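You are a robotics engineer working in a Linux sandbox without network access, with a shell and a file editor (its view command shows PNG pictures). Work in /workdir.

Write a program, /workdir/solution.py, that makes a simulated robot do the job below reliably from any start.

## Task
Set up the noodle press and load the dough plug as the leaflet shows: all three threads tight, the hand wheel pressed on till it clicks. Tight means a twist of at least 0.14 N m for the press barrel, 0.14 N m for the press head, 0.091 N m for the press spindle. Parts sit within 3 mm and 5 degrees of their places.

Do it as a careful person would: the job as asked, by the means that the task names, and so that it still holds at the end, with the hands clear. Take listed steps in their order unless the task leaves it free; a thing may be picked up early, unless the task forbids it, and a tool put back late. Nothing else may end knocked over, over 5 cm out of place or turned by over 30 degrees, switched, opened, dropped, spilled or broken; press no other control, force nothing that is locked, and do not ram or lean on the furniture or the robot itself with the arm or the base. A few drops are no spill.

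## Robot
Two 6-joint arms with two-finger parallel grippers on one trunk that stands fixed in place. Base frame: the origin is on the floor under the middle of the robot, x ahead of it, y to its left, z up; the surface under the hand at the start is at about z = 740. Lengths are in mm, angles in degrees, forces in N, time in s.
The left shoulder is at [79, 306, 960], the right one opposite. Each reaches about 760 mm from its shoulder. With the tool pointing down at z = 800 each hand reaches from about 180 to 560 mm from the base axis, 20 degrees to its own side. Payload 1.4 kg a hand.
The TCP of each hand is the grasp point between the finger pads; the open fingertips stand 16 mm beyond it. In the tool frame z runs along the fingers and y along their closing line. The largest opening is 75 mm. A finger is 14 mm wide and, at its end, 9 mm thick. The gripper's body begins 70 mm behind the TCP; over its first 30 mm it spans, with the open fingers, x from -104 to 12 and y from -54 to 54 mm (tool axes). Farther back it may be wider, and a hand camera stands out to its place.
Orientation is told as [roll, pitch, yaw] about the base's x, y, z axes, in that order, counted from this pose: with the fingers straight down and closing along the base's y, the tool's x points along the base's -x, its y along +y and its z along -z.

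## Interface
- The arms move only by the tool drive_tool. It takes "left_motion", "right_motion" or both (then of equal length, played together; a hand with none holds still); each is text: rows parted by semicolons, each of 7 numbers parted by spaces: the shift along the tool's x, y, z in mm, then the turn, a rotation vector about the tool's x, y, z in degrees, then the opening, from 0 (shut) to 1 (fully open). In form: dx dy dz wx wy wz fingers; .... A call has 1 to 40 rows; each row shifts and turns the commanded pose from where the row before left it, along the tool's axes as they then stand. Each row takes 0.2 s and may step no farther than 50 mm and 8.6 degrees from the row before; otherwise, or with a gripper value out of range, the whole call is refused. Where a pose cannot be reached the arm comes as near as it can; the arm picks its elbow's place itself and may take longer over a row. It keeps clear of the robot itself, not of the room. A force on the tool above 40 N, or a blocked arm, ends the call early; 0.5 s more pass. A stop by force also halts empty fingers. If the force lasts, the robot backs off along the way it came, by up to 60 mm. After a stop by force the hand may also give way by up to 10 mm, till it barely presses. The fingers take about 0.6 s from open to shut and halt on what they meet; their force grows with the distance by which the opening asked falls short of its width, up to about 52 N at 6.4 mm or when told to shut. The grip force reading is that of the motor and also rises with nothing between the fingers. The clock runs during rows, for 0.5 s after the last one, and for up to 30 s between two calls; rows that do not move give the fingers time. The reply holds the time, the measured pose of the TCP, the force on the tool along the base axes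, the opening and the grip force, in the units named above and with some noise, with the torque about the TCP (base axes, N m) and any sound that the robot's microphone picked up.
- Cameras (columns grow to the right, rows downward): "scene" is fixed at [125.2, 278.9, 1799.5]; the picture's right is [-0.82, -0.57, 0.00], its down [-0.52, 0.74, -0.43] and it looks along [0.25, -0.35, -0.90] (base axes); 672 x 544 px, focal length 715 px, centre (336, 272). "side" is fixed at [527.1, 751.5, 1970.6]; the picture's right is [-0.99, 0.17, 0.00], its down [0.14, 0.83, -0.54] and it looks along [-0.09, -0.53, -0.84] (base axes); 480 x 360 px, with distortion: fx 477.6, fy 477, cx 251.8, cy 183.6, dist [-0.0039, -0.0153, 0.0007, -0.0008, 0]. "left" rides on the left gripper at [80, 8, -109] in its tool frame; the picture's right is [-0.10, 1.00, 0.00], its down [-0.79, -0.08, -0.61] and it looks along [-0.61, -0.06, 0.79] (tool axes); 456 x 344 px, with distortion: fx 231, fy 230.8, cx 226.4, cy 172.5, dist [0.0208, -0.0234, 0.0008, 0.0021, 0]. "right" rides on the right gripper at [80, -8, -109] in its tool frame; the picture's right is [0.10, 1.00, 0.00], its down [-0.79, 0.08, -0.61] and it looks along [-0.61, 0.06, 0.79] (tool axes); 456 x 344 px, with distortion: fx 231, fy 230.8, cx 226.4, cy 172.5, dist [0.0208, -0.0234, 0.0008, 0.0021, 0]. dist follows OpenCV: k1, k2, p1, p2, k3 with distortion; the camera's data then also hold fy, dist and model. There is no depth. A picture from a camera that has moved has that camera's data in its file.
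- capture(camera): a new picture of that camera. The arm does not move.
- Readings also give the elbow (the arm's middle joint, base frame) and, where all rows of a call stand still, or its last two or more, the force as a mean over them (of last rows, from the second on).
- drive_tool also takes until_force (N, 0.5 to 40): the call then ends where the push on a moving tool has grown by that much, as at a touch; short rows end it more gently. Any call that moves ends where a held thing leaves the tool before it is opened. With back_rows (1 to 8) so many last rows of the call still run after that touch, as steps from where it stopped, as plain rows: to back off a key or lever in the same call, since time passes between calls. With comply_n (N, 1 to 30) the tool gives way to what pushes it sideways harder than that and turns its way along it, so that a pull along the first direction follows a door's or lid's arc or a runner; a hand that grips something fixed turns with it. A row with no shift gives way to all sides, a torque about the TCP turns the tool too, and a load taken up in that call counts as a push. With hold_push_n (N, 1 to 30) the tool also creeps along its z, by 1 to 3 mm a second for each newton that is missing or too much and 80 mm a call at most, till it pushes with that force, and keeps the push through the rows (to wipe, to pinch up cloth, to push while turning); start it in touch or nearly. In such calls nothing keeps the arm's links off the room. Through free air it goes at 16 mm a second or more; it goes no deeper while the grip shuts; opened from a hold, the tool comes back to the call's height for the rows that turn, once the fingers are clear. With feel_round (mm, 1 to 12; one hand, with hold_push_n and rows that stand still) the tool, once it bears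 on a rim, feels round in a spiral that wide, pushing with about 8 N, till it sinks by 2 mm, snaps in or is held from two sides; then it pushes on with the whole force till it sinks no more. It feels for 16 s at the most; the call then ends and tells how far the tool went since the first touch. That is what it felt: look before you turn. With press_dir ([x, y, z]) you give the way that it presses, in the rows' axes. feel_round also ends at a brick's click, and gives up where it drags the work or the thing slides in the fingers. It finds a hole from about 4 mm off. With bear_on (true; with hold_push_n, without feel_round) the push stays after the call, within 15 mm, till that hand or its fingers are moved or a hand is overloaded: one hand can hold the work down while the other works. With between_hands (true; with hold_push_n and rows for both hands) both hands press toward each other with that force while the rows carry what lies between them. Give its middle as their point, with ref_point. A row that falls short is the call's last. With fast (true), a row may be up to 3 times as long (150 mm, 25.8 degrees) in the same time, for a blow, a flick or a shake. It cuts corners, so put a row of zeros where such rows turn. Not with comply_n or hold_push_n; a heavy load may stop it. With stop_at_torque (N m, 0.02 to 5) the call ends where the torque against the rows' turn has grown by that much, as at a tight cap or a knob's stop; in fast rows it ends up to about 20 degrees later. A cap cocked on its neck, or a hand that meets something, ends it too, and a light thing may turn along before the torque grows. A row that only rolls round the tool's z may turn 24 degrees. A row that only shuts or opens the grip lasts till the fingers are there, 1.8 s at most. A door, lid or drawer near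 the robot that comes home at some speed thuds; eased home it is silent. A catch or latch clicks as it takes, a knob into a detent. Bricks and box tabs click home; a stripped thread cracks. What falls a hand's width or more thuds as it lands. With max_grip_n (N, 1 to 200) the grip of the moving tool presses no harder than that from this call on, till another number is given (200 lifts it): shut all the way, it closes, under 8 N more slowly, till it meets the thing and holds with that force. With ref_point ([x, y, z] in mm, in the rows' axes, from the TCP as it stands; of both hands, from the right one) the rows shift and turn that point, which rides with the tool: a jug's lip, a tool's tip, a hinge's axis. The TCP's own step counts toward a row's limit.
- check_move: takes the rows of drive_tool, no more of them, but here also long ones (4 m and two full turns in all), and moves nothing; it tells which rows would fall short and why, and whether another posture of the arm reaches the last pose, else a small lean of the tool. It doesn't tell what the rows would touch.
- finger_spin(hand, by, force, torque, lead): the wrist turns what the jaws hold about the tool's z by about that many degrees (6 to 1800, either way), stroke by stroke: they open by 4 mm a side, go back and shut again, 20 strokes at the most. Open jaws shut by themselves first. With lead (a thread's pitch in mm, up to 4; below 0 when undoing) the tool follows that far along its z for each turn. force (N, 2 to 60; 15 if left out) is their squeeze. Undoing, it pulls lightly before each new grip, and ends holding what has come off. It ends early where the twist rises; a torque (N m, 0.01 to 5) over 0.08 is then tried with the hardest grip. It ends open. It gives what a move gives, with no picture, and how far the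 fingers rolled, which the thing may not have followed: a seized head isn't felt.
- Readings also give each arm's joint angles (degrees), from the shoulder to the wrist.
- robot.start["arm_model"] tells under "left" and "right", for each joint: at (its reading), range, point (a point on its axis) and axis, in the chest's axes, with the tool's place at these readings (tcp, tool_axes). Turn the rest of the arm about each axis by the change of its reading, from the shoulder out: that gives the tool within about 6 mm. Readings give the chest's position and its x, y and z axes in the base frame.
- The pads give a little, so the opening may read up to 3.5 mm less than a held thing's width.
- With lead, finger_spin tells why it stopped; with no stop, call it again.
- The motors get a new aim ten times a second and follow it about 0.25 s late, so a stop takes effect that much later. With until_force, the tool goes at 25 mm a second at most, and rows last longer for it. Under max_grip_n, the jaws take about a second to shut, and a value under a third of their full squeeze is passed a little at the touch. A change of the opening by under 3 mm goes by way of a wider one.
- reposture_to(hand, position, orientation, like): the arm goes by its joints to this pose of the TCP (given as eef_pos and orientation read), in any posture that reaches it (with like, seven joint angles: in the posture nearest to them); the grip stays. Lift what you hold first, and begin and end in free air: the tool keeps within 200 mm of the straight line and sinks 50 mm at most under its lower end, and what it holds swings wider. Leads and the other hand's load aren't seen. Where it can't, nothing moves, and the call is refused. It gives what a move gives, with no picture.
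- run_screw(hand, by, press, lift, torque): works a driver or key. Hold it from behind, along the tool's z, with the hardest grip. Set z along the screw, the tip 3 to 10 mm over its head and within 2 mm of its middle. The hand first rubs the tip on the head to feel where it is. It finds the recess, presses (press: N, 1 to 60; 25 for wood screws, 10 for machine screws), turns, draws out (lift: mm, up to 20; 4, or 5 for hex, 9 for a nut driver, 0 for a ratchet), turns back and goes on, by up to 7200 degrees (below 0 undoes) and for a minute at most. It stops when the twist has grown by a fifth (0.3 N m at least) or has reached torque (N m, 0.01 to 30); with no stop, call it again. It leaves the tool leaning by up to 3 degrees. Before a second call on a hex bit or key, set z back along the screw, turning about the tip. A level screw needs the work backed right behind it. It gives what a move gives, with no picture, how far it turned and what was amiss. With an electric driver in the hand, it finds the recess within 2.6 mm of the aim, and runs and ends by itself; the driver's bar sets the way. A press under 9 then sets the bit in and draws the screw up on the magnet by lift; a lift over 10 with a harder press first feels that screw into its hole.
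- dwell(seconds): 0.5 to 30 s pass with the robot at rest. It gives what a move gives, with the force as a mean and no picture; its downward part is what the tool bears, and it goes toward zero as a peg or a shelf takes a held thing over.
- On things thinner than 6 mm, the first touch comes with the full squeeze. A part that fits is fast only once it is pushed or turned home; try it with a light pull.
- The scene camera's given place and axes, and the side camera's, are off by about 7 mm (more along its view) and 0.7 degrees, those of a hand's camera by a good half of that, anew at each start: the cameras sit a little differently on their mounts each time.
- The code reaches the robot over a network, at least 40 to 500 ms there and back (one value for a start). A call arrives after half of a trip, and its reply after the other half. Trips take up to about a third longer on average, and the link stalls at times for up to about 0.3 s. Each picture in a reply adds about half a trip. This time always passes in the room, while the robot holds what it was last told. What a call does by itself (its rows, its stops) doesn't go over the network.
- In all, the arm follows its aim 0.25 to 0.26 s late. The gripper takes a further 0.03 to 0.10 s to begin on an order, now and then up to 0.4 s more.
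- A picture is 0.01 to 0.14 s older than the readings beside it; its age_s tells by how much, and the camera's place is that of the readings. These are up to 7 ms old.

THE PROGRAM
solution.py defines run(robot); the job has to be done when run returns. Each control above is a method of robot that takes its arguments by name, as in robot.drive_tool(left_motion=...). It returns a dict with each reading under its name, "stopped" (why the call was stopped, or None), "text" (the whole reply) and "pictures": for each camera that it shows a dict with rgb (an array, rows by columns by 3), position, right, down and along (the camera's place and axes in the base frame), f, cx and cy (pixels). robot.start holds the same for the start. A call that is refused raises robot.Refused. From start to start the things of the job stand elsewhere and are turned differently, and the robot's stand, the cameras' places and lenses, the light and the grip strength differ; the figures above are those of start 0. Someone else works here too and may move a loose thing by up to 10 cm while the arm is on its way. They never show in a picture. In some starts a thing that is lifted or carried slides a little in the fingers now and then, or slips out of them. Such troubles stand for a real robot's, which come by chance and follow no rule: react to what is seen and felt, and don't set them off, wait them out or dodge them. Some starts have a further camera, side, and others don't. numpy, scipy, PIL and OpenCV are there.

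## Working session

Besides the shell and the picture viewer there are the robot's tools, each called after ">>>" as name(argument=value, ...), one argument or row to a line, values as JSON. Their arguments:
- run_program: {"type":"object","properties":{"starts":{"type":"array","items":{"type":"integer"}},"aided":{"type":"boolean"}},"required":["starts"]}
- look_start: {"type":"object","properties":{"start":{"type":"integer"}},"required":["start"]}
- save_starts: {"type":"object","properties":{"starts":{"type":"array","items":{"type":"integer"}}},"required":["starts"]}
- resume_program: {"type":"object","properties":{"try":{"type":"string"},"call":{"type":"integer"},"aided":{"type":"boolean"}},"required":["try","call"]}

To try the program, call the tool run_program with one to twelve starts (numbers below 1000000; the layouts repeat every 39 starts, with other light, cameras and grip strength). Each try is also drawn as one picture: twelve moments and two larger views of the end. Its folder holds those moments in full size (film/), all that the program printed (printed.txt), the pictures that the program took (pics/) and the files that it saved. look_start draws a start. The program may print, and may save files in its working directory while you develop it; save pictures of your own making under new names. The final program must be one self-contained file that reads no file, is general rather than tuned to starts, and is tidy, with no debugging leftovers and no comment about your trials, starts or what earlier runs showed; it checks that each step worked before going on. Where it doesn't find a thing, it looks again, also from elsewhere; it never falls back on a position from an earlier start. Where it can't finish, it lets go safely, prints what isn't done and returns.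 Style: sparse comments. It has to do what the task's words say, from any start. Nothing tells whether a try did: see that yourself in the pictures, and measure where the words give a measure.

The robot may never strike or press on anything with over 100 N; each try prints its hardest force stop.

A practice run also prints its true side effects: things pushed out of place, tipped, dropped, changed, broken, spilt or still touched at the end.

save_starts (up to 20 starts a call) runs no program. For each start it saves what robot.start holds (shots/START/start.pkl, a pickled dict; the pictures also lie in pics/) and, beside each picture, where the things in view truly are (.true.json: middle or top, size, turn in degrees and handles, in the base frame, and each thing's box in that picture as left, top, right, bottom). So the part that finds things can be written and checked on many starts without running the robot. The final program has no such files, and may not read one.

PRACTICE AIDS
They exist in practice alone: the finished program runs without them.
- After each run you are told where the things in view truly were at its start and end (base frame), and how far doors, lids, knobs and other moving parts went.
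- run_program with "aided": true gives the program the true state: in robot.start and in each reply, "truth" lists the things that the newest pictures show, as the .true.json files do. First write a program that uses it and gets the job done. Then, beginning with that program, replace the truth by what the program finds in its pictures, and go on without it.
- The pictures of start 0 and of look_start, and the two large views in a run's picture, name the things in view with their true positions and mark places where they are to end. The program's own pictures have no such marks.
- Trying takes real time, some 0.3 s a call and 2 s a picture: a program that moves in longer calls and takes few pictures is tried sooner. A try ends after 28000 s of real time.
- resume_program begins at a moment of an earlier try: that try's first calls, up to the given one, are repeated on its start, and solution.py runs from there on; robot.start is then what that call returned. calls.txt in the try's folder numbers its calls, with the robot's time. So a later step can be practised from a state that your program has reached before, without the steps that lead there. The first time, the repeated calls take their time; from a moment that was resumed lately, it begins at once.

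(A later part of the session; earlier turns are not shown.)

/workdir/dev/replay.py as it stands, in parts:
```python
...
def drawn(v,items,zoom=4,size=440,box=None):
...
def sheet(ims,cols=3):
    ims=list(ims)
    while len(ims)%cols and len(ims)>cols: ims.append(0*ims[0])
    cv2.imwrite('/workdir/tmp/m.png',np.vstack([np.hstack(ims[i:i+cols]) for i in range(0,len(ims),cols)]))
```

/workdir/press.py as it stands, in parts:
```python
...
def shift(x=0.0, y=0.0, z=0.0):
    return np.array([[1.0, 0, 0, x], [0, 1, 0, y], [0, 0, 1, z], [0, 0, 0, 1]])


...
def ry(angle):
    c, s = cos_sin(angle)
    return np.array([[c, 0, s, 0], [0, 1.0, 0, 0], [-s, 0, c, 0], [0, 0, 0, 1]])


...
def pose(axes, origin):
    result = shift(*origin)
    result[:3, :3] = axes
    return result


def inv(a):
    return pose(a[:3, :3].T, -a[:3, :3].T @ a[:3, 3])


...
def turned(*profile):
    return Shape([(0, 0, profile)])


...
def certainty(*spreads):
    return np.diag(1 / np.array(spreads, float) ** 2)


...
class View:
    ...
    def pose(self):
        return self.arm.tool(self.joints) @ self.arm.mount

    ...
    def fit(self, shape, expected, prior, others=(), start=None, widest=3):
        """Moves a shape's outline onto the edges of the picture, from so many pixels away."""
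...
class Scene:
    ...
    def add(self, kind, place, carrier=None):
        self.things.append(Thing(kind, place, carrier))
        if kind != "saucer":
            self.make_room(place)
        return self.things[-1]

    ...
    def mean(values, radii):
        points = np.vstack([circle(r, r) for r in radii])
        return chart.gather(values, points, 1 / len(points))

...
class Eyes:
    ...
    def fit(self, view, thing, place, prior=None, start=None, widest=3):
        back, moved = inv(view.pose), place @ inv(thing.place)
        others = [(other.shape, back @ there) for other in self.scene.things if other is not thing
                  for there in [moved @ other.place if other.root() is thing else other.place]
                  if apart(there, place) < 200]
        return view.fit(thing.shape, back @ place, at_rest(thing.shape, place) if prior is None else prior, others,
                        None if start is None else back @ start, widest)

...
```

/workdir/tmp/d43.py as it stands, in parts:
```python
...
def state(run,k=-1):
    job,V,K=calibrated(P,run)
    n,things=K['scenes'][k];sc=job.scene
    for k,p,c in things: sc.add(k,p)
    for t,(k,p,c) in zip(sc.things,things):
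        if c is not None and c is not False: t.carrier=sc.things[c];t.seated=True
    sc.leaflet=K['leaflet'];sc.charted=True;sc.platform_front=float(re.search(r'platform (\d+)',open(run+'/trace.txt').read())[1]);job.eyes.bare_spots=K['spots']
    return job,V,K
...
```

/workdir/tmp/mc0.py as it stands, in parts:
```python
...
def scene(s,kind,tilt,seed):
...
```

View /workdir/tmp/m.png

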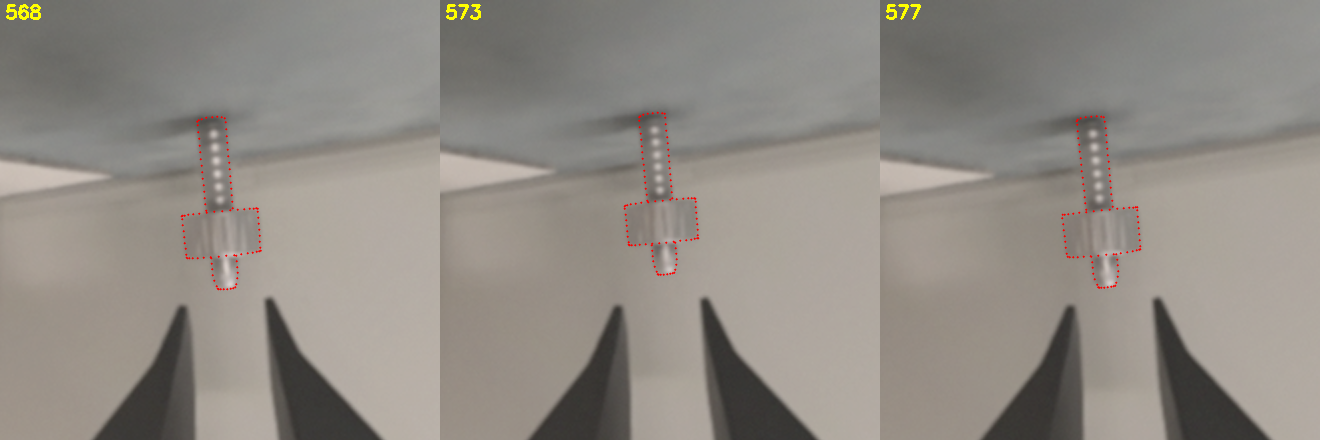

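```bash
cd /workdir; cat > tmp/d41.py <<'EOF'
from d43 import *
job,V,K=state('runs/038_start41');ims=[]
for n in (664,668,673,677,680,685):
    v=V[n];T=[t for t in v.truth if t['name']=='press head'][0]
    W=P.shift(*T['centre'])@P.ry(180)@P.shift(z=-17);job.scene.things=[];th=job.scene.add('head',W)
    f=job.eyes.fit(v,th,W,P.certainty(4,4,2,1,1,1),widest=5);print(n,T['centre'],T['tilt'],f.quality,f.count,(v.pose@f.pose)[:3,3])
    ims.append(drawn(v,[(th.shape,f.pose)]))
sheet(ims)
EOF
python tmp/d41.py
```

```text
664 [462.0, -192.0, 757.0] 180 0.8190546356819602 177 [ 464.  -190.3  768.5]
668 [462.0, -192.0, 757.0] 180 0.8920155280367128 133 [ 459.7 -192.4  775.2]
673 [462.0, -192.0, 757.0] 180 0.7137826449032773 230 [ 463.2 -192.3  763.1]
677 [462.0, -192.0, 757.0] 180 0.8627568781806356 135 [ 459.9 -191.2  774.6]
680 [462.0, -192.0, 757.0] 180 0.8654683864288941 135 [ 459.5 -191.8  775.5]
685 [446.0, -196.0, 777.0] 176 0.8634785322856261 98 [ 446.  -196.3  795.9]
```

View /workdir/tmp/m.png

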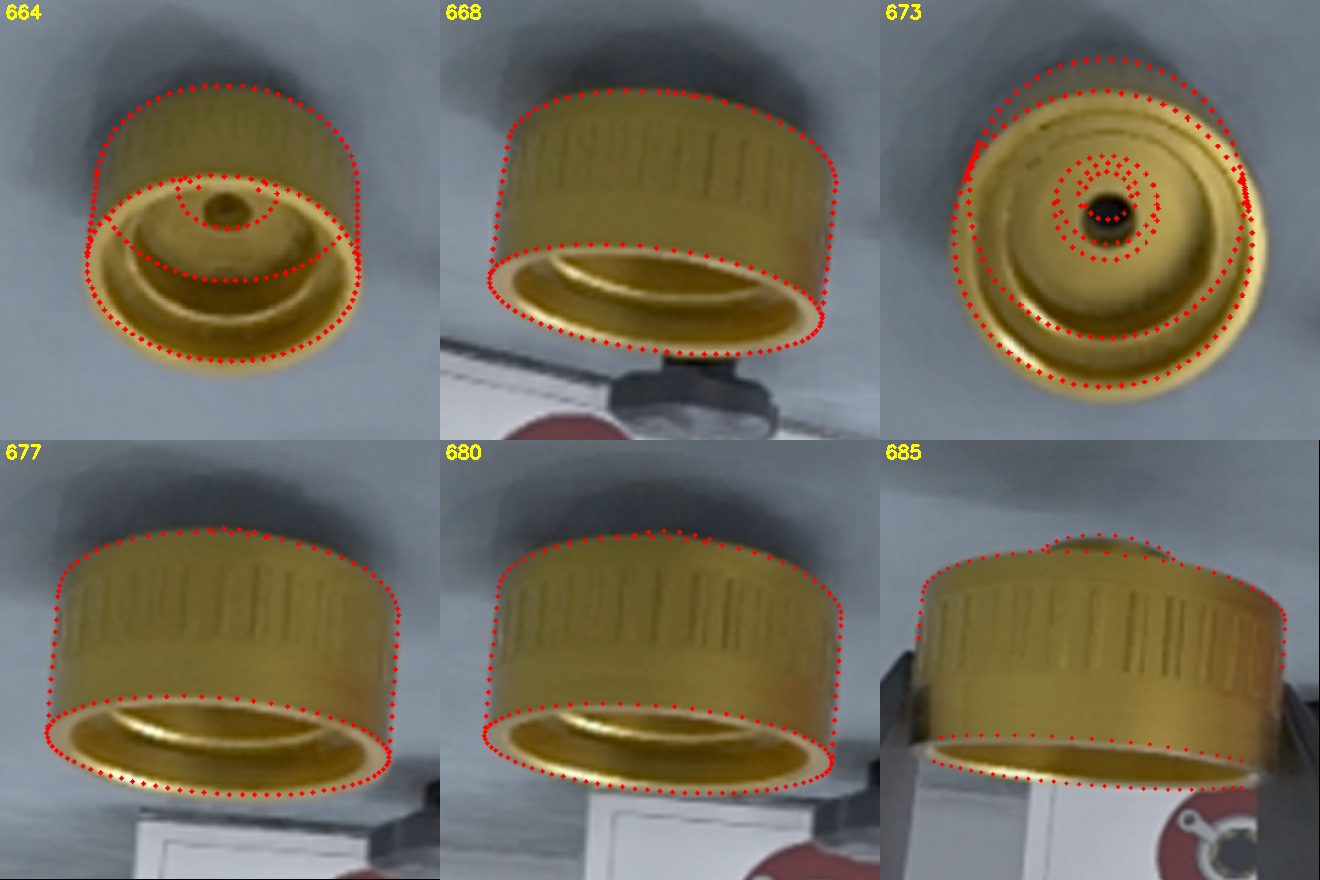

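```bash
cd /workdir; cat > tmp/d41b.py <<'EOF'
from d43 import *
job,V,K=state('runs/038_start41');S='soft'
def shape(p): return P.turned((29,0),(29,24.2),(11,24.2),(11,34),(6.4,34),(5.1,32.5),(p[0],p[1]),(p[2],p[1],S),(p[2],p[3]),(p[4],p[3],S),(p[4],0),(29,0,S))
def run(p,draw=False):
    tot=[];ims=[]
    for n in (664,668,673,677,685):
        v=V[n];T=[t for t in v.truth if t['name']=='press head'][0]
        W=P.shift(*T['centre'])@P.ry(180)@P.shift(z=-17);sh=shape(p)
        f=v.fit(sh,P.inv(v.pose)@W,P.certainty(4,4,2,1,1,1),widest=3);tot.append(f.quality)
        if draw: ims.append(drawn(v,[(sh,f.pose)]));print(n,f.quality,f.count,(v.pose@f.pose)[:3,3])
    if draw: sheet(ims)
    return np.mean(tot)
p=np.array([5.1,20,21,8,24.8])
for it in range(2):
  for i,ds in enumerate(([-.5,0,.5],np.arange(-3,3.1),np.arange(-1.5,1.6,.5),np.arange(-2,2.1),[-.6,-.3,0,.3,.6])):
    p=max((p+d*np.eye(5)[i] for d in ds),key=run)
print(p,run(p,True))
EOF
python tmp/d41b.py
```

```text
664 0.876379819623178 246 [ 460.5 -191.2  773.5]
668 0.8969143768532779 217 [ 459.9 -192.3  774.9]
673 0.8634606037226242 256 [ 460.5 -192.   773.4]
677 0.8835812016728837 216 [ 459.5 -191.2  774.9]
685 0.8678945463206607 157 [ 446.2 -196.2  795.8]
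[ 5.6 21.  19.5  7.  24.8] 0.877646109638525
```

View /workdir/tmp/m.png

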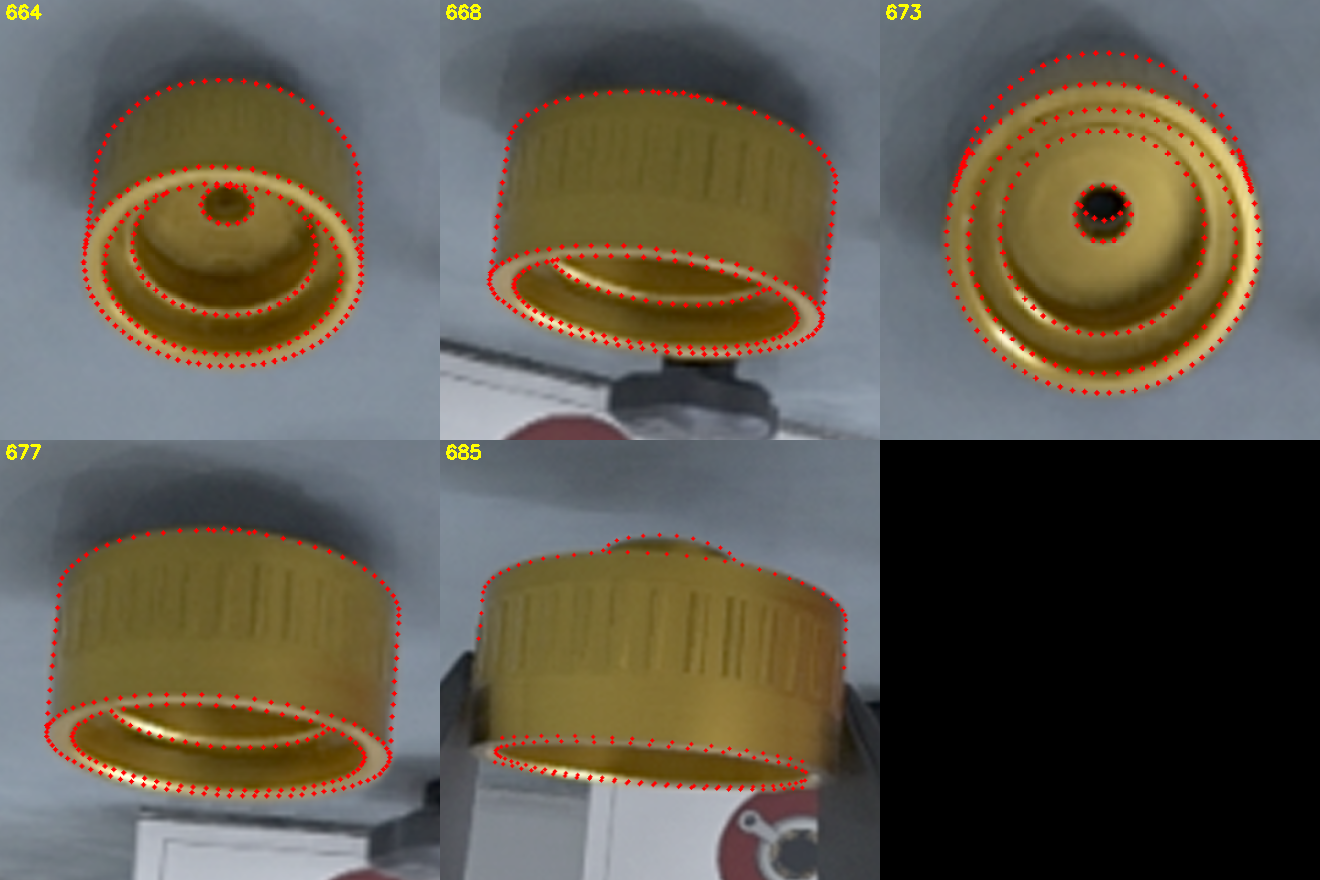

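```bash
cd /workdir; ls; wc -l src/*.py; ls runs | tail -20
```

```text
build.py
dev
mont.py
pics
press.py
runs
shots
solution.py
src
start0
tmp
trace.txt
  116 src/a_geometry.py
  133 src/b_shapes.py
  217 src/c_vision.py
  276 src/d_arm.py
  203 src/e_scene.py
  358 src/f_finding.py
  200 src/g_plan.py
  451 src/h_job.py
 1954 total
037_start27
037_start28
037_start29
037_start30
037_start31
037_start32
037_start34
037_start37
038_start18
038_start25
038_start35
038_start36
038_start37
038_start38
038_start40
038_start41
038_start43
038_start45
038_start46
038_start47
```

```bash
cd /workdir; cat src/a_geometry.py src/b_shapes.py src/c_vision.py
```

```text
"""Sets up the noodle press and loads the dough plug, guided by the two hand cameras.

Poses are 4x4 matrices in the base frame. Lengths are in mm, angles in degrees.
"""
import functools
import itertools
import math
from dataclasses import dataclass

import cv2
import numpy as np
from scipy.ndimage import gaussian_filter, maximum_filter
from scipy.signal import fftconvolve
from scipy.sparse.csgraph import dijkstra

TABLE = 740.0


class Trouble(Exception):
    """A step did not work out."""


# Geometry

def shift(x=0.0, y=0.0, z=0.0):
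    return np.array([[1.0, 0, 0, x], [0, 1, 0, y], [0, 0, 1, z], [0, 0, 0, 1]])


def cos_sin(angle):
    return math.cos(math.radians(angle)), math.sin(math.radians(angle))


def rx(angle):
    c, s = cos_sin(angle)
    return np.array([[1.0, 0, 0, 0], [0, c, -s, 0], [0, s, c, 0], [0, 0, 0, 1]])


def ry(angle):
    c, s = cos_sin(angle)
    return np.array([[c, 0, s, 0], [0, 1.0, 0, 0], [-s, 0, c, 0], [0, 0, 0, 1]])


def rz(angle):
    c, s = cos_sin(angle)
    return np.array([[c, -s, 0, 0], [s, c, 0, 0], [0, 0, 1.0, 0], [0, 0, 0, 1]])


def pose(axes, origin):
    result = shift(*origin)
    result[:3, :3] = axes
    return result


def inv(a):
    return pose(a[:3, :3].T, -a[:3, :3].T @ a[:3, 3])


def apply(a, points):
    return np.asarray(points) @ a[:3, :3].T + a[:3, 3]


def twist(step):
    """The pose given by a shift and a rotation vector."""
    return pose(cv2.Rodrigues(np.radians(np.asarray(step[3:], float)))[0], step[:3])


def untwist(a):
    return np.concatenate([a[:3, 3], np.degrees(cv2.Rodrigues(a[:3, :3])[0].ravel())])


def blend(a, b, share):
    return a @ twist(share * untwist(inv(a) @ b))


def norm(v):
    return np.linalg.norm(v, axis=-1)


def unit(v):
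    return v / (norm(v)[..., None] + 1e-12)


def angle_of(x, y):
    return math.degrees(math.atan2(y, x))


def heading(a):
    return angle_of(a[0, 0], a[1, 0])


def lean(a):
    return angle_of(a[2, 2], norm(a[:2, 2]))


def upright(a):
    return shift(*a[:3, 3]) @ rz(heading(a))


def on_table(a):
    return shift(*a[:2, 3], TABLE) @ rz(heading(a))


def apart(a, b):
    return norm(a[:2, 3] - b[:2, 3])


def circle(radius, count, phase=0.0):
    angles = np.radians(phase + np.arange(count) * 360 / count)
    return np.c_[radius * np.cos(angles), radius * np.sin(angles)]


def hand(yaw, tilt=0.0, roll=0.0):
    """Fingers down, then tilted so that they point a little toward yaw."""
    return rz(yaw) @ ry(-tilt) @ rx(roll) @ ry(180)


# Shapes

SOFT = "soft"


class Shape:
    """Turned bodies (x, y, profile) and slabs (outline, its scale and z from the bottom up).

    A profile runs up the outside and down the inside as (r, z); a SOFT corner shows no edge.
    """

    def __init__(self, bodies, slabs=(), posts=(), period=0):
        self.period = period
        self.sections = [(scale * outline, z) for outline, levels in slabs for scale, z in levels]
        self.walls = [(outline, np.arange(z0 + 1, z1, 2)) for outline, levels in slabs
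                      for (k0, z0), (k1, z1) in zip(levels, levels[1:]) if k0 == k1]
        self.cones = np.array([[x, y, *a[:2], *b[:2]]
                               for x, y, profile in bodies for a, b in zip(profile, profile[1:])], float)
        rows = []
        for x, y, profile in bodies:
            for r, z in (corner for corner in profile if len(corner) == 2 and corner[0] > 0):
                rows += [[x + r * c, y + r * s, z, -s, c, 0, *np.zeros(6)]
                         for c, s in circle(1, int(np.clip(r * 2.5, 16, 130)), 1)]
        for outline, levels in slabs:
            for a, b in zip(outline, np.roll(outline, -1, 0)):
                count, (c, s) = int(norm(b - a) / 3) + 1, unit(b - a)
                faces = [(0, 0, -1), *((s, -c, (k0 - k1) * (a @ [s, -c]) / (z1 - z0))
                                       for (k0, z0), (k1, z1) in zip(levels, levels[1:])), (0, 0, 1)]
                rows += [[*k * (a + (b - a) * (i + 0.5) / count), z, c, s, 0, *under, *over]
                         for i in range(count) for (k, z), under, over in zip(levels, faces, faces[1:])]
        self.points, self.tangents, *self.faces = np.hsplit(np.array(rows), 4)
        rising = self.cones[self.cones[:, 5] > self.cones[:, 3]]
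        self.flanks = np.array([[*cone, (i + 0.5) / count, side] for cone in rising
                                for count in [int((cone[5] - cone[3]) / 2)]
                                for i in range(count) for side in (1, -1)])
        self.posts = np.array([[x, y, max(r0, r1), z0, z1] for x, y, r0, z0, r1, z1 in rising] + list(posts))
        self.height = self.posts[:, 4].max()
        self.radius = (norm(self.posts[:, :2]) + self.posts[:, 2]).max()
        self.hull = np.array([[x + u, y + v, z] for x, y, r, *levels in self.posts
                              for u, v in circle(r, int(r / 2.5) + 3) for z in levels])

    def resting(self, tilt):
        """The pose in which the shape lies on the ground at this tilt, with its middle over the origin."""
        tilted = ry(tilt) @ shift(z=-self.height / 2)
        return shift(z=-apply(tilted, self.hull)[:, 2].min()) @ tilted

    def edges(self, eye):
        """Points and tangents of the corners and of the outline as seen from the eye."""
        x, y, r0, z0, r1, z1, share, side = self.flanks.T
        r, z = r0 + (r1 - r0) * share, z0 + (z1 - z0) * share
        graze = (r + (r1 - r0) / (z1 - z0) * (eye[2] - z)) / np.hypot(eye[0] - x, eye[1] - y)
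        a = np.arctan2(eye[1] - y, eye[0] - x) + side * np.arccos(np.clip(graze, -1, 1))
        points = np.c_[x + r * np.cos(a), y + r * np.sin(a), z]
        tangents = unit(np.c_[(r1 - r0) * np.cos(a), (r1 - r0) * np.sin(a), z1 - z0])
        ribs = [[*outline[end], z] for outline, heights in self.walls
                for end in np.angle((eye[:2] - outline) @ [1, 1j] / complex(*eye[:2])).argsort()[[0, -1]]
                for z in heights]
        under, over = (((eye - self.points) * face).sum(1) for face in self.faces)
        shown = np.r_[under * over <= 0, abs(graze) < 0.9, np.ones(len(ribs), bool)]
        return (np.vstack([self.points, points, *ribs])[shown],
                np.vstack([self.tangents, tangents, np.tile([0, 0, 1], (len(ribs), 1))])[shown])

    def hides(self, points, eye, near=0.6):
        """Which of the points the shape hides from the eye."""
        rays = unit(eye - points)
        x, y, r0, z0, r1, z1 = self.cones.T
        px, py, pz = points[:, :1] - x, points[:, 1:2] - y, points[:, 2:]
        dx, dy, dz = np.hsplit(rays, 3)
        flat = z0 == z1
        slope = (r1 - r0) / np.where(flat, 1, z1 - z0)
        r = r0 + slope * (pz - z0)
        a, b = dx * dx + dy * dy - (slope * dz) ** 2, px * dx + py * dy - r * slope * dz
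        with np.errstate(all="ignore"):
            root = np.sqrt(b * b - a * (px * px + py * py - r * r))
            t = (z0 - pz) / dz
            r = np.hypot(px + t * dx, py + t * dy)
            hit = flat & (t > near) & ((r - r0) * (r - r1) <= 0)
            for t in ((root - b) / a, (-root - b) / a):
                hit |= ~flat & (t > near) & ((pz + t * dz - z0) * (pz + t * dz - z1) <= 0)
            hit = hit.any(1)
            for outline, level in self.sections:
                t = (level - points[:, 2]) / rays[:, 2]
                p = (points + t[:, None] * rays)[:, None, :2] - outline
                e = np.roll(outline, -1, 0) - outline
                crossed = (p[..., 1] * (p[..., 1] - e[:, 1]) < 0) & (p[..., 0] < e[:, 0] * p[..., 1] / e[:, 1])
                hit |= (t > near) & (crossed.sum(1) % 2 == 1)
        return hit


def turned(*profile):
    return Shape([(0, 0, profile)])


def box(x0, x1, half):
    return np.array([[x0, -half], [x1, -half], [x1, half], [x0, half]], float)


SOCKETS = circle(66, 3)
RACK_HOLES = np.array([[-75, 0], [-25, 0], [25, 0], [75, 0]])
SHAPES = {
    "foot": Shape(
        [(0, 0, [(85, 0, SOFT), (85, 12), (83, 14), (36, 14), (36, 18), (32.5, 18), (32.5, 14), (0, 14)])]
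        + [(x, y, [(11.7, 14), (11.7, 32), (7.8, 32, SOFT), (6.3, 30.6), (6.3, 14, SOFT)]) for x, y in SOCKETS],
        period=120),
    "dish": turned((31, 0), (40.8, 12.6), (45.6, 27.7), (43, 27.5, SOFT), (38.5, 13.9, SOFT), (28.2, 5.3), (0, 5.3)),
    "leg": turned((0, 0), (6, 0), (6, 76), (4.4, 76, SOFT), (4.4, 83, SOFT), (2, 89), (0, 89)),
    "cradle": Shape(
        [(0, 0, [(30, 0), (30, 8), (24.8, 8, SOFT), (24.8, 17), (21.5, 17), (21.5, 7.5, SOFT), (16.8, 7.5),
                 (16.8, 0, SOFT)])]
        + [(x, y, [(12, 0), (12, 8), (4.9, 8), (4.9, 0, SOFT)]) for x, y in SOCKETS],
        [(box(28, 58, 8) @ rz(angle)[:2, :2], [(1, 0), (1, 8)]) for angle in (0, 120, 240)],
        [(x, y, 11, 0, 8) for x, y in circle(42, 3)], period=120),
    "die": turned((0, 0), (20, 0, SOFT), (21, 1), (21, 17), (20, 18, SOFT), (0, 18)),
    "barrel": turned((29, 0), (29, 15), (24.5, 15), (24.5, 77), (21.6, 77), (21.6, 5, SOFT)),
    "plug": turned((0, 0), (17, 0, SOFT), (19, 4), (19, 36), (15, 40), (0, 40)),
    "piston": turned((0, 0), (21, 0), (21, 11), (9, 11), (9, 28.5), (0, 30)),
    "head": turned((29, 0), (29, 24.2), (11, 24.2), (11, 34), (6.4, 34), (5.1, 32.5), (5.1, 20, SOFT)),
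    "spindle": turned((0, 0), (4.6, 0), (4.6, 29, SOFT), (13, 29), (13, 43), (4.45, 43), (4.45, 51, SOFT),
                      (3.2, 55), (0, 55)),
    "wheel": Shape(
        [(0, 0, [(4.8, 0), (11.6, 0), (11.6, 12.6, SOFT)])],
        [(circle(1, 48) * (25.9 - 1.9 * np.cos(np.arange(48) * np.pi / 4))[:, None],
          [(0.87, 12.6), (1, 14.3), (1, 23.8), (0.86, 26.5)])],
        [(0, 0, 28, 14, 27)], period=60),
    "rack": Shape(
        [(x, y, [(6.5, 20, SOFT), (7, 26)]) for x, y in RACK_HOLES],
        [(box(-100.5, 100.5, 30.3), [(1, 0), (1, 26)])],
        [(x, 0, 32, 0, 26) for x in range(-72, 73, 24)] + [(x, y, 9, 0, 26) for x, y in box(-93, 93, 23)],
        period=180),
    "saucer": turned((30, 0, SOFT), (50, 14), (32, 4, SOFT), (0, 4)),
}


# Vision

FINGER_CORNERS = np.array([
    [[-43.8, 2.1, -30.1], [-8.75, 0.2, 10.45], [4.55, 0.8, 16.35], [7.4, 2.6, 12.8], [8.15, 7.05, -15.05],
     [7.6, 22.95, -51.55], [3.95, 25.65, -69.25]],
    [[-53.8, 1.85, -42.25], [-6.9, -0.85, 11.9], [4.7, 0.05, 16.0], [7.8, 1.35, 12.2], [8.05, 5.95, -14.6],
     [8.25, 23.2, -56.2], [6.65, 24.55, -64.75]]])
PALM_CORNERS = np.array([[9, -57, -67], [9, 57, -67]])


class Fingers:
    """The outline of the fingers in their hand's picture, in the tool frame."""

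    def __init__(self, side, width):
        self.corners = (FINGER_CORNERS + [0, width / 2, 0]) * [[[1, side, 1]], [[1, -side, 1]]]
        self.rows = np.array([[*point, *unit(b - a)] for finger in self.corners
                              for a, b, count in zip(finger, finger[1:], (22, 7, 2, 10, 30, 12))
                              for point in a + (b - a) * np.linspace(0.1, 0.9, count)[:, None]])

    def edges(self, _eye):
        return self.rows[:, :3], self.rows[:, 3:]

    def hides(self, points, _eye):
        return np.zeros(len(points), bool)


@dataclass
class Fit:
    """A shape's pose in the camera frame, how sure it is, and how much of the outline was met."""
    pose: np.ndarray
    information: np.ndarray
    quality: float = 0.0
    count: int = 0

    def merit(self):
        return self.quality * min(1, self.count / 30)


def camera_pose(picture):
    u, _, vt = np.linalg.svd(np.c_[picture["right"], picture["down"], picture["along"]])
    return pose(u @ vt, picture["position"])


def certainty(*spreads):
    return np.diag(1 / np.array(spreads, float) ** 2)


def hinged(information, joint):
    """Information about a pose, from that about a frame in which it stands at joint."""
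    axes = joint[:3, :3]
    carried = np.block([[axes, np.radians(np.cross(joint[:3, 3], axes.T).T)], [0 * axes, axes]])
    return carried.T @ information @ carried


def edge_map(image):
    """The edges of an image as complex numbers of twice their angle, at most 1 strong."""
    slope = (cv2.Sobel(image, -1, 1, 0) + 1j * cv2.Sobel(image, -1, 0, 1)) / 8
    edge = (slope * slope).sum(2)
    return edge / (abs(edge) + 3 * np.sqrt(abs(edge)) + 6)


class View:
    """One picture of a hand camera."""

    def __init__(self, arm, picture):
        self.arm, self.rgb = arm, picture["rgb"]
        self.joints = inverse(arm.side, camera_pose(picture) @ inv(arm.given_mount))
        self.fingers = Fingers(arm.side, arm.width())
        self.focal = np.array([picture["f"], picture.get("fy", picture["f"])])
        self.centre = np.array([picture["cx"], picture["cy"]])
        self.distortion = np.array(picture.get("dist", np.zeros(5)), float)
        self.size = np.array(self.rgb.shape[1::-1])
        self.image = cv2.GaussianBlur(np.sqrt(self.rgb.astype(np.float32) + 8) * 20, (0, 0), 0.6)
        self.mask_fingers()

    @property
    def pose(self):
        return self.arm.tool(self.joints) @ self.arm.mount

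    def mask_fingers(self):
        mask = np.zeros(self.rgb.shape[:2], np.uint8)
        for corners in (*self.fingers.corners, PALM_CORNERS):
            top = self.project(apply(inv(self.arm.mount), corners))
            outline = np.vstack([top, [[top[-1, 0], len(mask)], [top[0, 0], len(mask)]]])
            cv2.fillPoly(mask, [np.round(outline).astype(np.int32)], 1)
        self.mask = cv2.dilate(mask, np.ones((5, 5), np.uint8))

    def project(self, points):
        p = points[..., :2] / np.maximum(points[..., 2:], 1)
        r = np.minimum((p * p).sum(-1, keepdims=True), 2.5)
        k1, k2, p1, p2, k3 = self.distortion[:5]
        p = p * (1 + r * (k1 + r * (k2 + r * k3))) + 2 * p[..., :1] * p[..., 1:] * [p1, p2] + (r + 2 * p * p) * [p2, p1]
        return p * self.focal + self.centre

    def outline(self, shape, at, others=()):
        """The visible edge points of a shape at a pose in the camera frame, their pixels and normals."""
        eye = inv(at)[:3, 3]
        points, tangents = shape.edges(eye)
        seen = apply(at, points)
        pixels = self.project(seen)
        shown = ((pixels > 3) & (pixels < self.size - 4)).all(1) & (seen[:, 2] > 20)
        if shape is not self.fingers:
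            u, v = np.round(pixels[shown]).astype(int).T
            shown[shown] = (self.mask[v, u] == 0) | (apply(self.arm.mount, seen[shown])[:, 0] > 11)
        shown[shown] = ~shape.hides(points[shown], eye)
        for other, place in others:
            back = inv(place)
            shown[shown] = ~other.hides(apply(back, seen[shown]), back[:3, 3], 1.5)
        along = self.project(seen[shown] + 0.1 * tangents[shown] @ at[:3, :3].T) - pixels[shown]
        return points[shown], pixels[shown], unit(along)[:, ::-1] * [1, -1]

    def crossings(self, pixels, normals, reach):
        """Offsets and strengths of the picture's edges along the normals."""
        steps = np.arange(-reach - 1, reach + 1.1, 0.5)
        line, along = pixels[:, None] + steps[:, None] * normals[:, None], normals[:, None, ::-1] * [1, -1]
        colours = sum(cv2.remap(self.image, np.float32(line + k * along), None, cv2.INTER_CUBIC,
                                borderMode=cv2.BORDER_REPLICATE) for k in (-1.2, 0, 1.2)) / 3
        change = norm(colours[:, 2:] - colours[:, :-2])
        before, here, after = change[:, :-2], change[:, 1:-1], change[:, 2:]
        peak = (here > before) & (here >= after)
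        offsets = steps[2:-2] + 0.25 * peak * (before - after) / np.where(peak, before - 2 * here + after, -1)
        return offsets, peak * here ** 2 / (here ** 2 + 25) * np.sqrt(here / (here + 20))

    def fit(self, shape, expected, prior, others=(), start=None, widest=3):
        """Moves a shape's outline onto the edges of the picture, from so many pixels away."""
        at = expected if start is None else start
        for width in (width for width in (7, 5, 4, 3, 2, 1.3, 0.9, 0.7) if width <= widest):
            points, pixels, normals = self.outline(shape, at, others)
            if len(points) < 8:
                return Fit(expected, np.zeros((6, 6)))
            offsets, strengths = self.crossings(pixels, normals, int(2.5 * width + 1.5))
            seen = apply(at, points)
            slopes = np.stack([((self.project(seen + 0.1 * axis) - pixels) * normals).sum(1) * 10
                               for axis in at[:3, :3].T], 1)
            jacobian = np.c_[slopes, np.radians(np.cross(points, slopes))]
            pull, step = prior @ untwist(inv(expected) @ at), np.zeros(6)
            for _ in range(5):
                likely = strengths * np.exp(-0.5 * ((offsets - (jacobian @ step)[:, None]) / width) ** 2)
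                total = likely.sum(1) + 1e-12
                met = total / (total + 0.08)
                weighted = jacobian.T * met / max(width, 1) ** 2
                information = weighted @ jacobian
                step = np.linalg.solve(information + prior, weighted @ ((likely * offsets).sum(1) / total) - pull)
            at = at @ twist(step)
        return Fit(at, information, met.mean(), len(points))

    def scan(self, shape, tilt, spots):
        """Tries a shape at rest on each spot, turned every way. Gives the likeliest poses."""
        back, rest, found = inv(self.pose), shape.resting(tilt), []
        edges = gaussian_filter(edge_map(self.image) * (1 - self.mask), 1.0)
        busy = maximum_filter(abs(edges), 15) > 0.2

        def sample(image, seen):
            u, v = np.moveaxis(np.clip(self.project(seen) + 0.5, 0, self.size - 1).astype(int), -1, 0)
            return image[v, u]

        middles = apply(back, spots + apply(rest, [0, 0, shape.height / 2]))
        spots = spots[sample(busy, middles) & (abs(self.project(middles) - self.size / 2) < self.size / 2).all(1)]
        tiles = np.unique(spots // [48, 48, 1], axis=0, return_inverse=True)[1].ravel()
        for tile in (spots[tiles == index] for index in set(tiles)):
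            for yaw in np.arange(0, 360 if tilt % 180 else shape.period or 1, 10):
                at = back @ shift(*tile.mean(0)) @ rz(yaw) @ rest
                points, _, normals = self.outline(shape, at)
                if len(points) > 20:
                    some = np.linspace(0, len(points) - 1, 60).astype(int)
                    seen = apply(at, points[some]) + ((tile - tile.mean(0)) @ back[:3, :3].T)[:, None]
                    scores = (sample(edges, seen) @ (normals[some] @ [1, -1j]) ** 2).real
                    found.append((scores.max(), shift(*tile[scores.argmax()]) @ rz(yaw) @ rest))
        best = []
        for _, place in sorted(found, key=lambda option: -option[0])[:60]:
            if all(norm(untwist(inv(other) @ place)) > 25 for other in best):
                best.append(place)
        return best[:6]


class Chart:
    """A top view of part of the table, merged from pictures at any height above it."""
    CELL = 2.5

    def __init__(self, views, low, high):
        self.views, self.layers = views, {}
        self.grid = np.stack(np.meshgrid(*[np.arange(a, b, self.CELL) for a, b in zip(low, high)]), -1)

    def layer(self, height):
        """Edges, colours and how well each cell was seen."""
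        if height not in self.layers:
            edges, colours, total = 0, 0, 1e-6
            for view in self.views:
                back = inv(view.pose)
                seen = self.grid @ back[:3, :2].T + apply(back, [0, 0, TABLE + height])
                pixels = np.float32(view.project(seen))
                image = cv2.remap(view.image, pixels, None, cv2.INTER_LINEAR, borderMode=cv2.BORDER_REPLICATE)
                shown = cv2.erode(cv2.remap(1 - view.mask, pixels, None, cv2.INTER_NEAREST), np.ones((3, 3)))
                weight = np.float32(shown * (seen[..., 2] > 20) * (300 / norm(seen)) ** 4)
                edges = edges + weight * edge_map(image)
                colours = colours + weight[..., None] * 2 * np.log(image / view.arm.table_colour)
                total = total + weight
            self.layers[height] = edges / total, colours / total[..., None], total
        return self.layers[height]

    def gather(self, values, points, weights):
        """For each cell, the weighted sum of the values at these offsets from it."""
        cells = np.round(np.asarray(points) / self.CELL).astype(int)
        half = abs(cells).max()
        kernel = np.zeros((2 * half + 1, 2 * half + 1), np.result_type(weights, np.float32))
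        np.add.at(kernel, (half - cells[:, 1], half - cells[:, 0]), weights)
        return fftconvolve(values, kernel, "same").real

    def peaks(self, score, count, spacing):
        found, score = [], score.copy()
        for _ in range(count):
            cell = np.unravel_index(score.argmax(), score.shape)
            found.append(cell)
            score[norm(self.grid - self.grid[cell]) < spacing] = -np.inf
        return found
```

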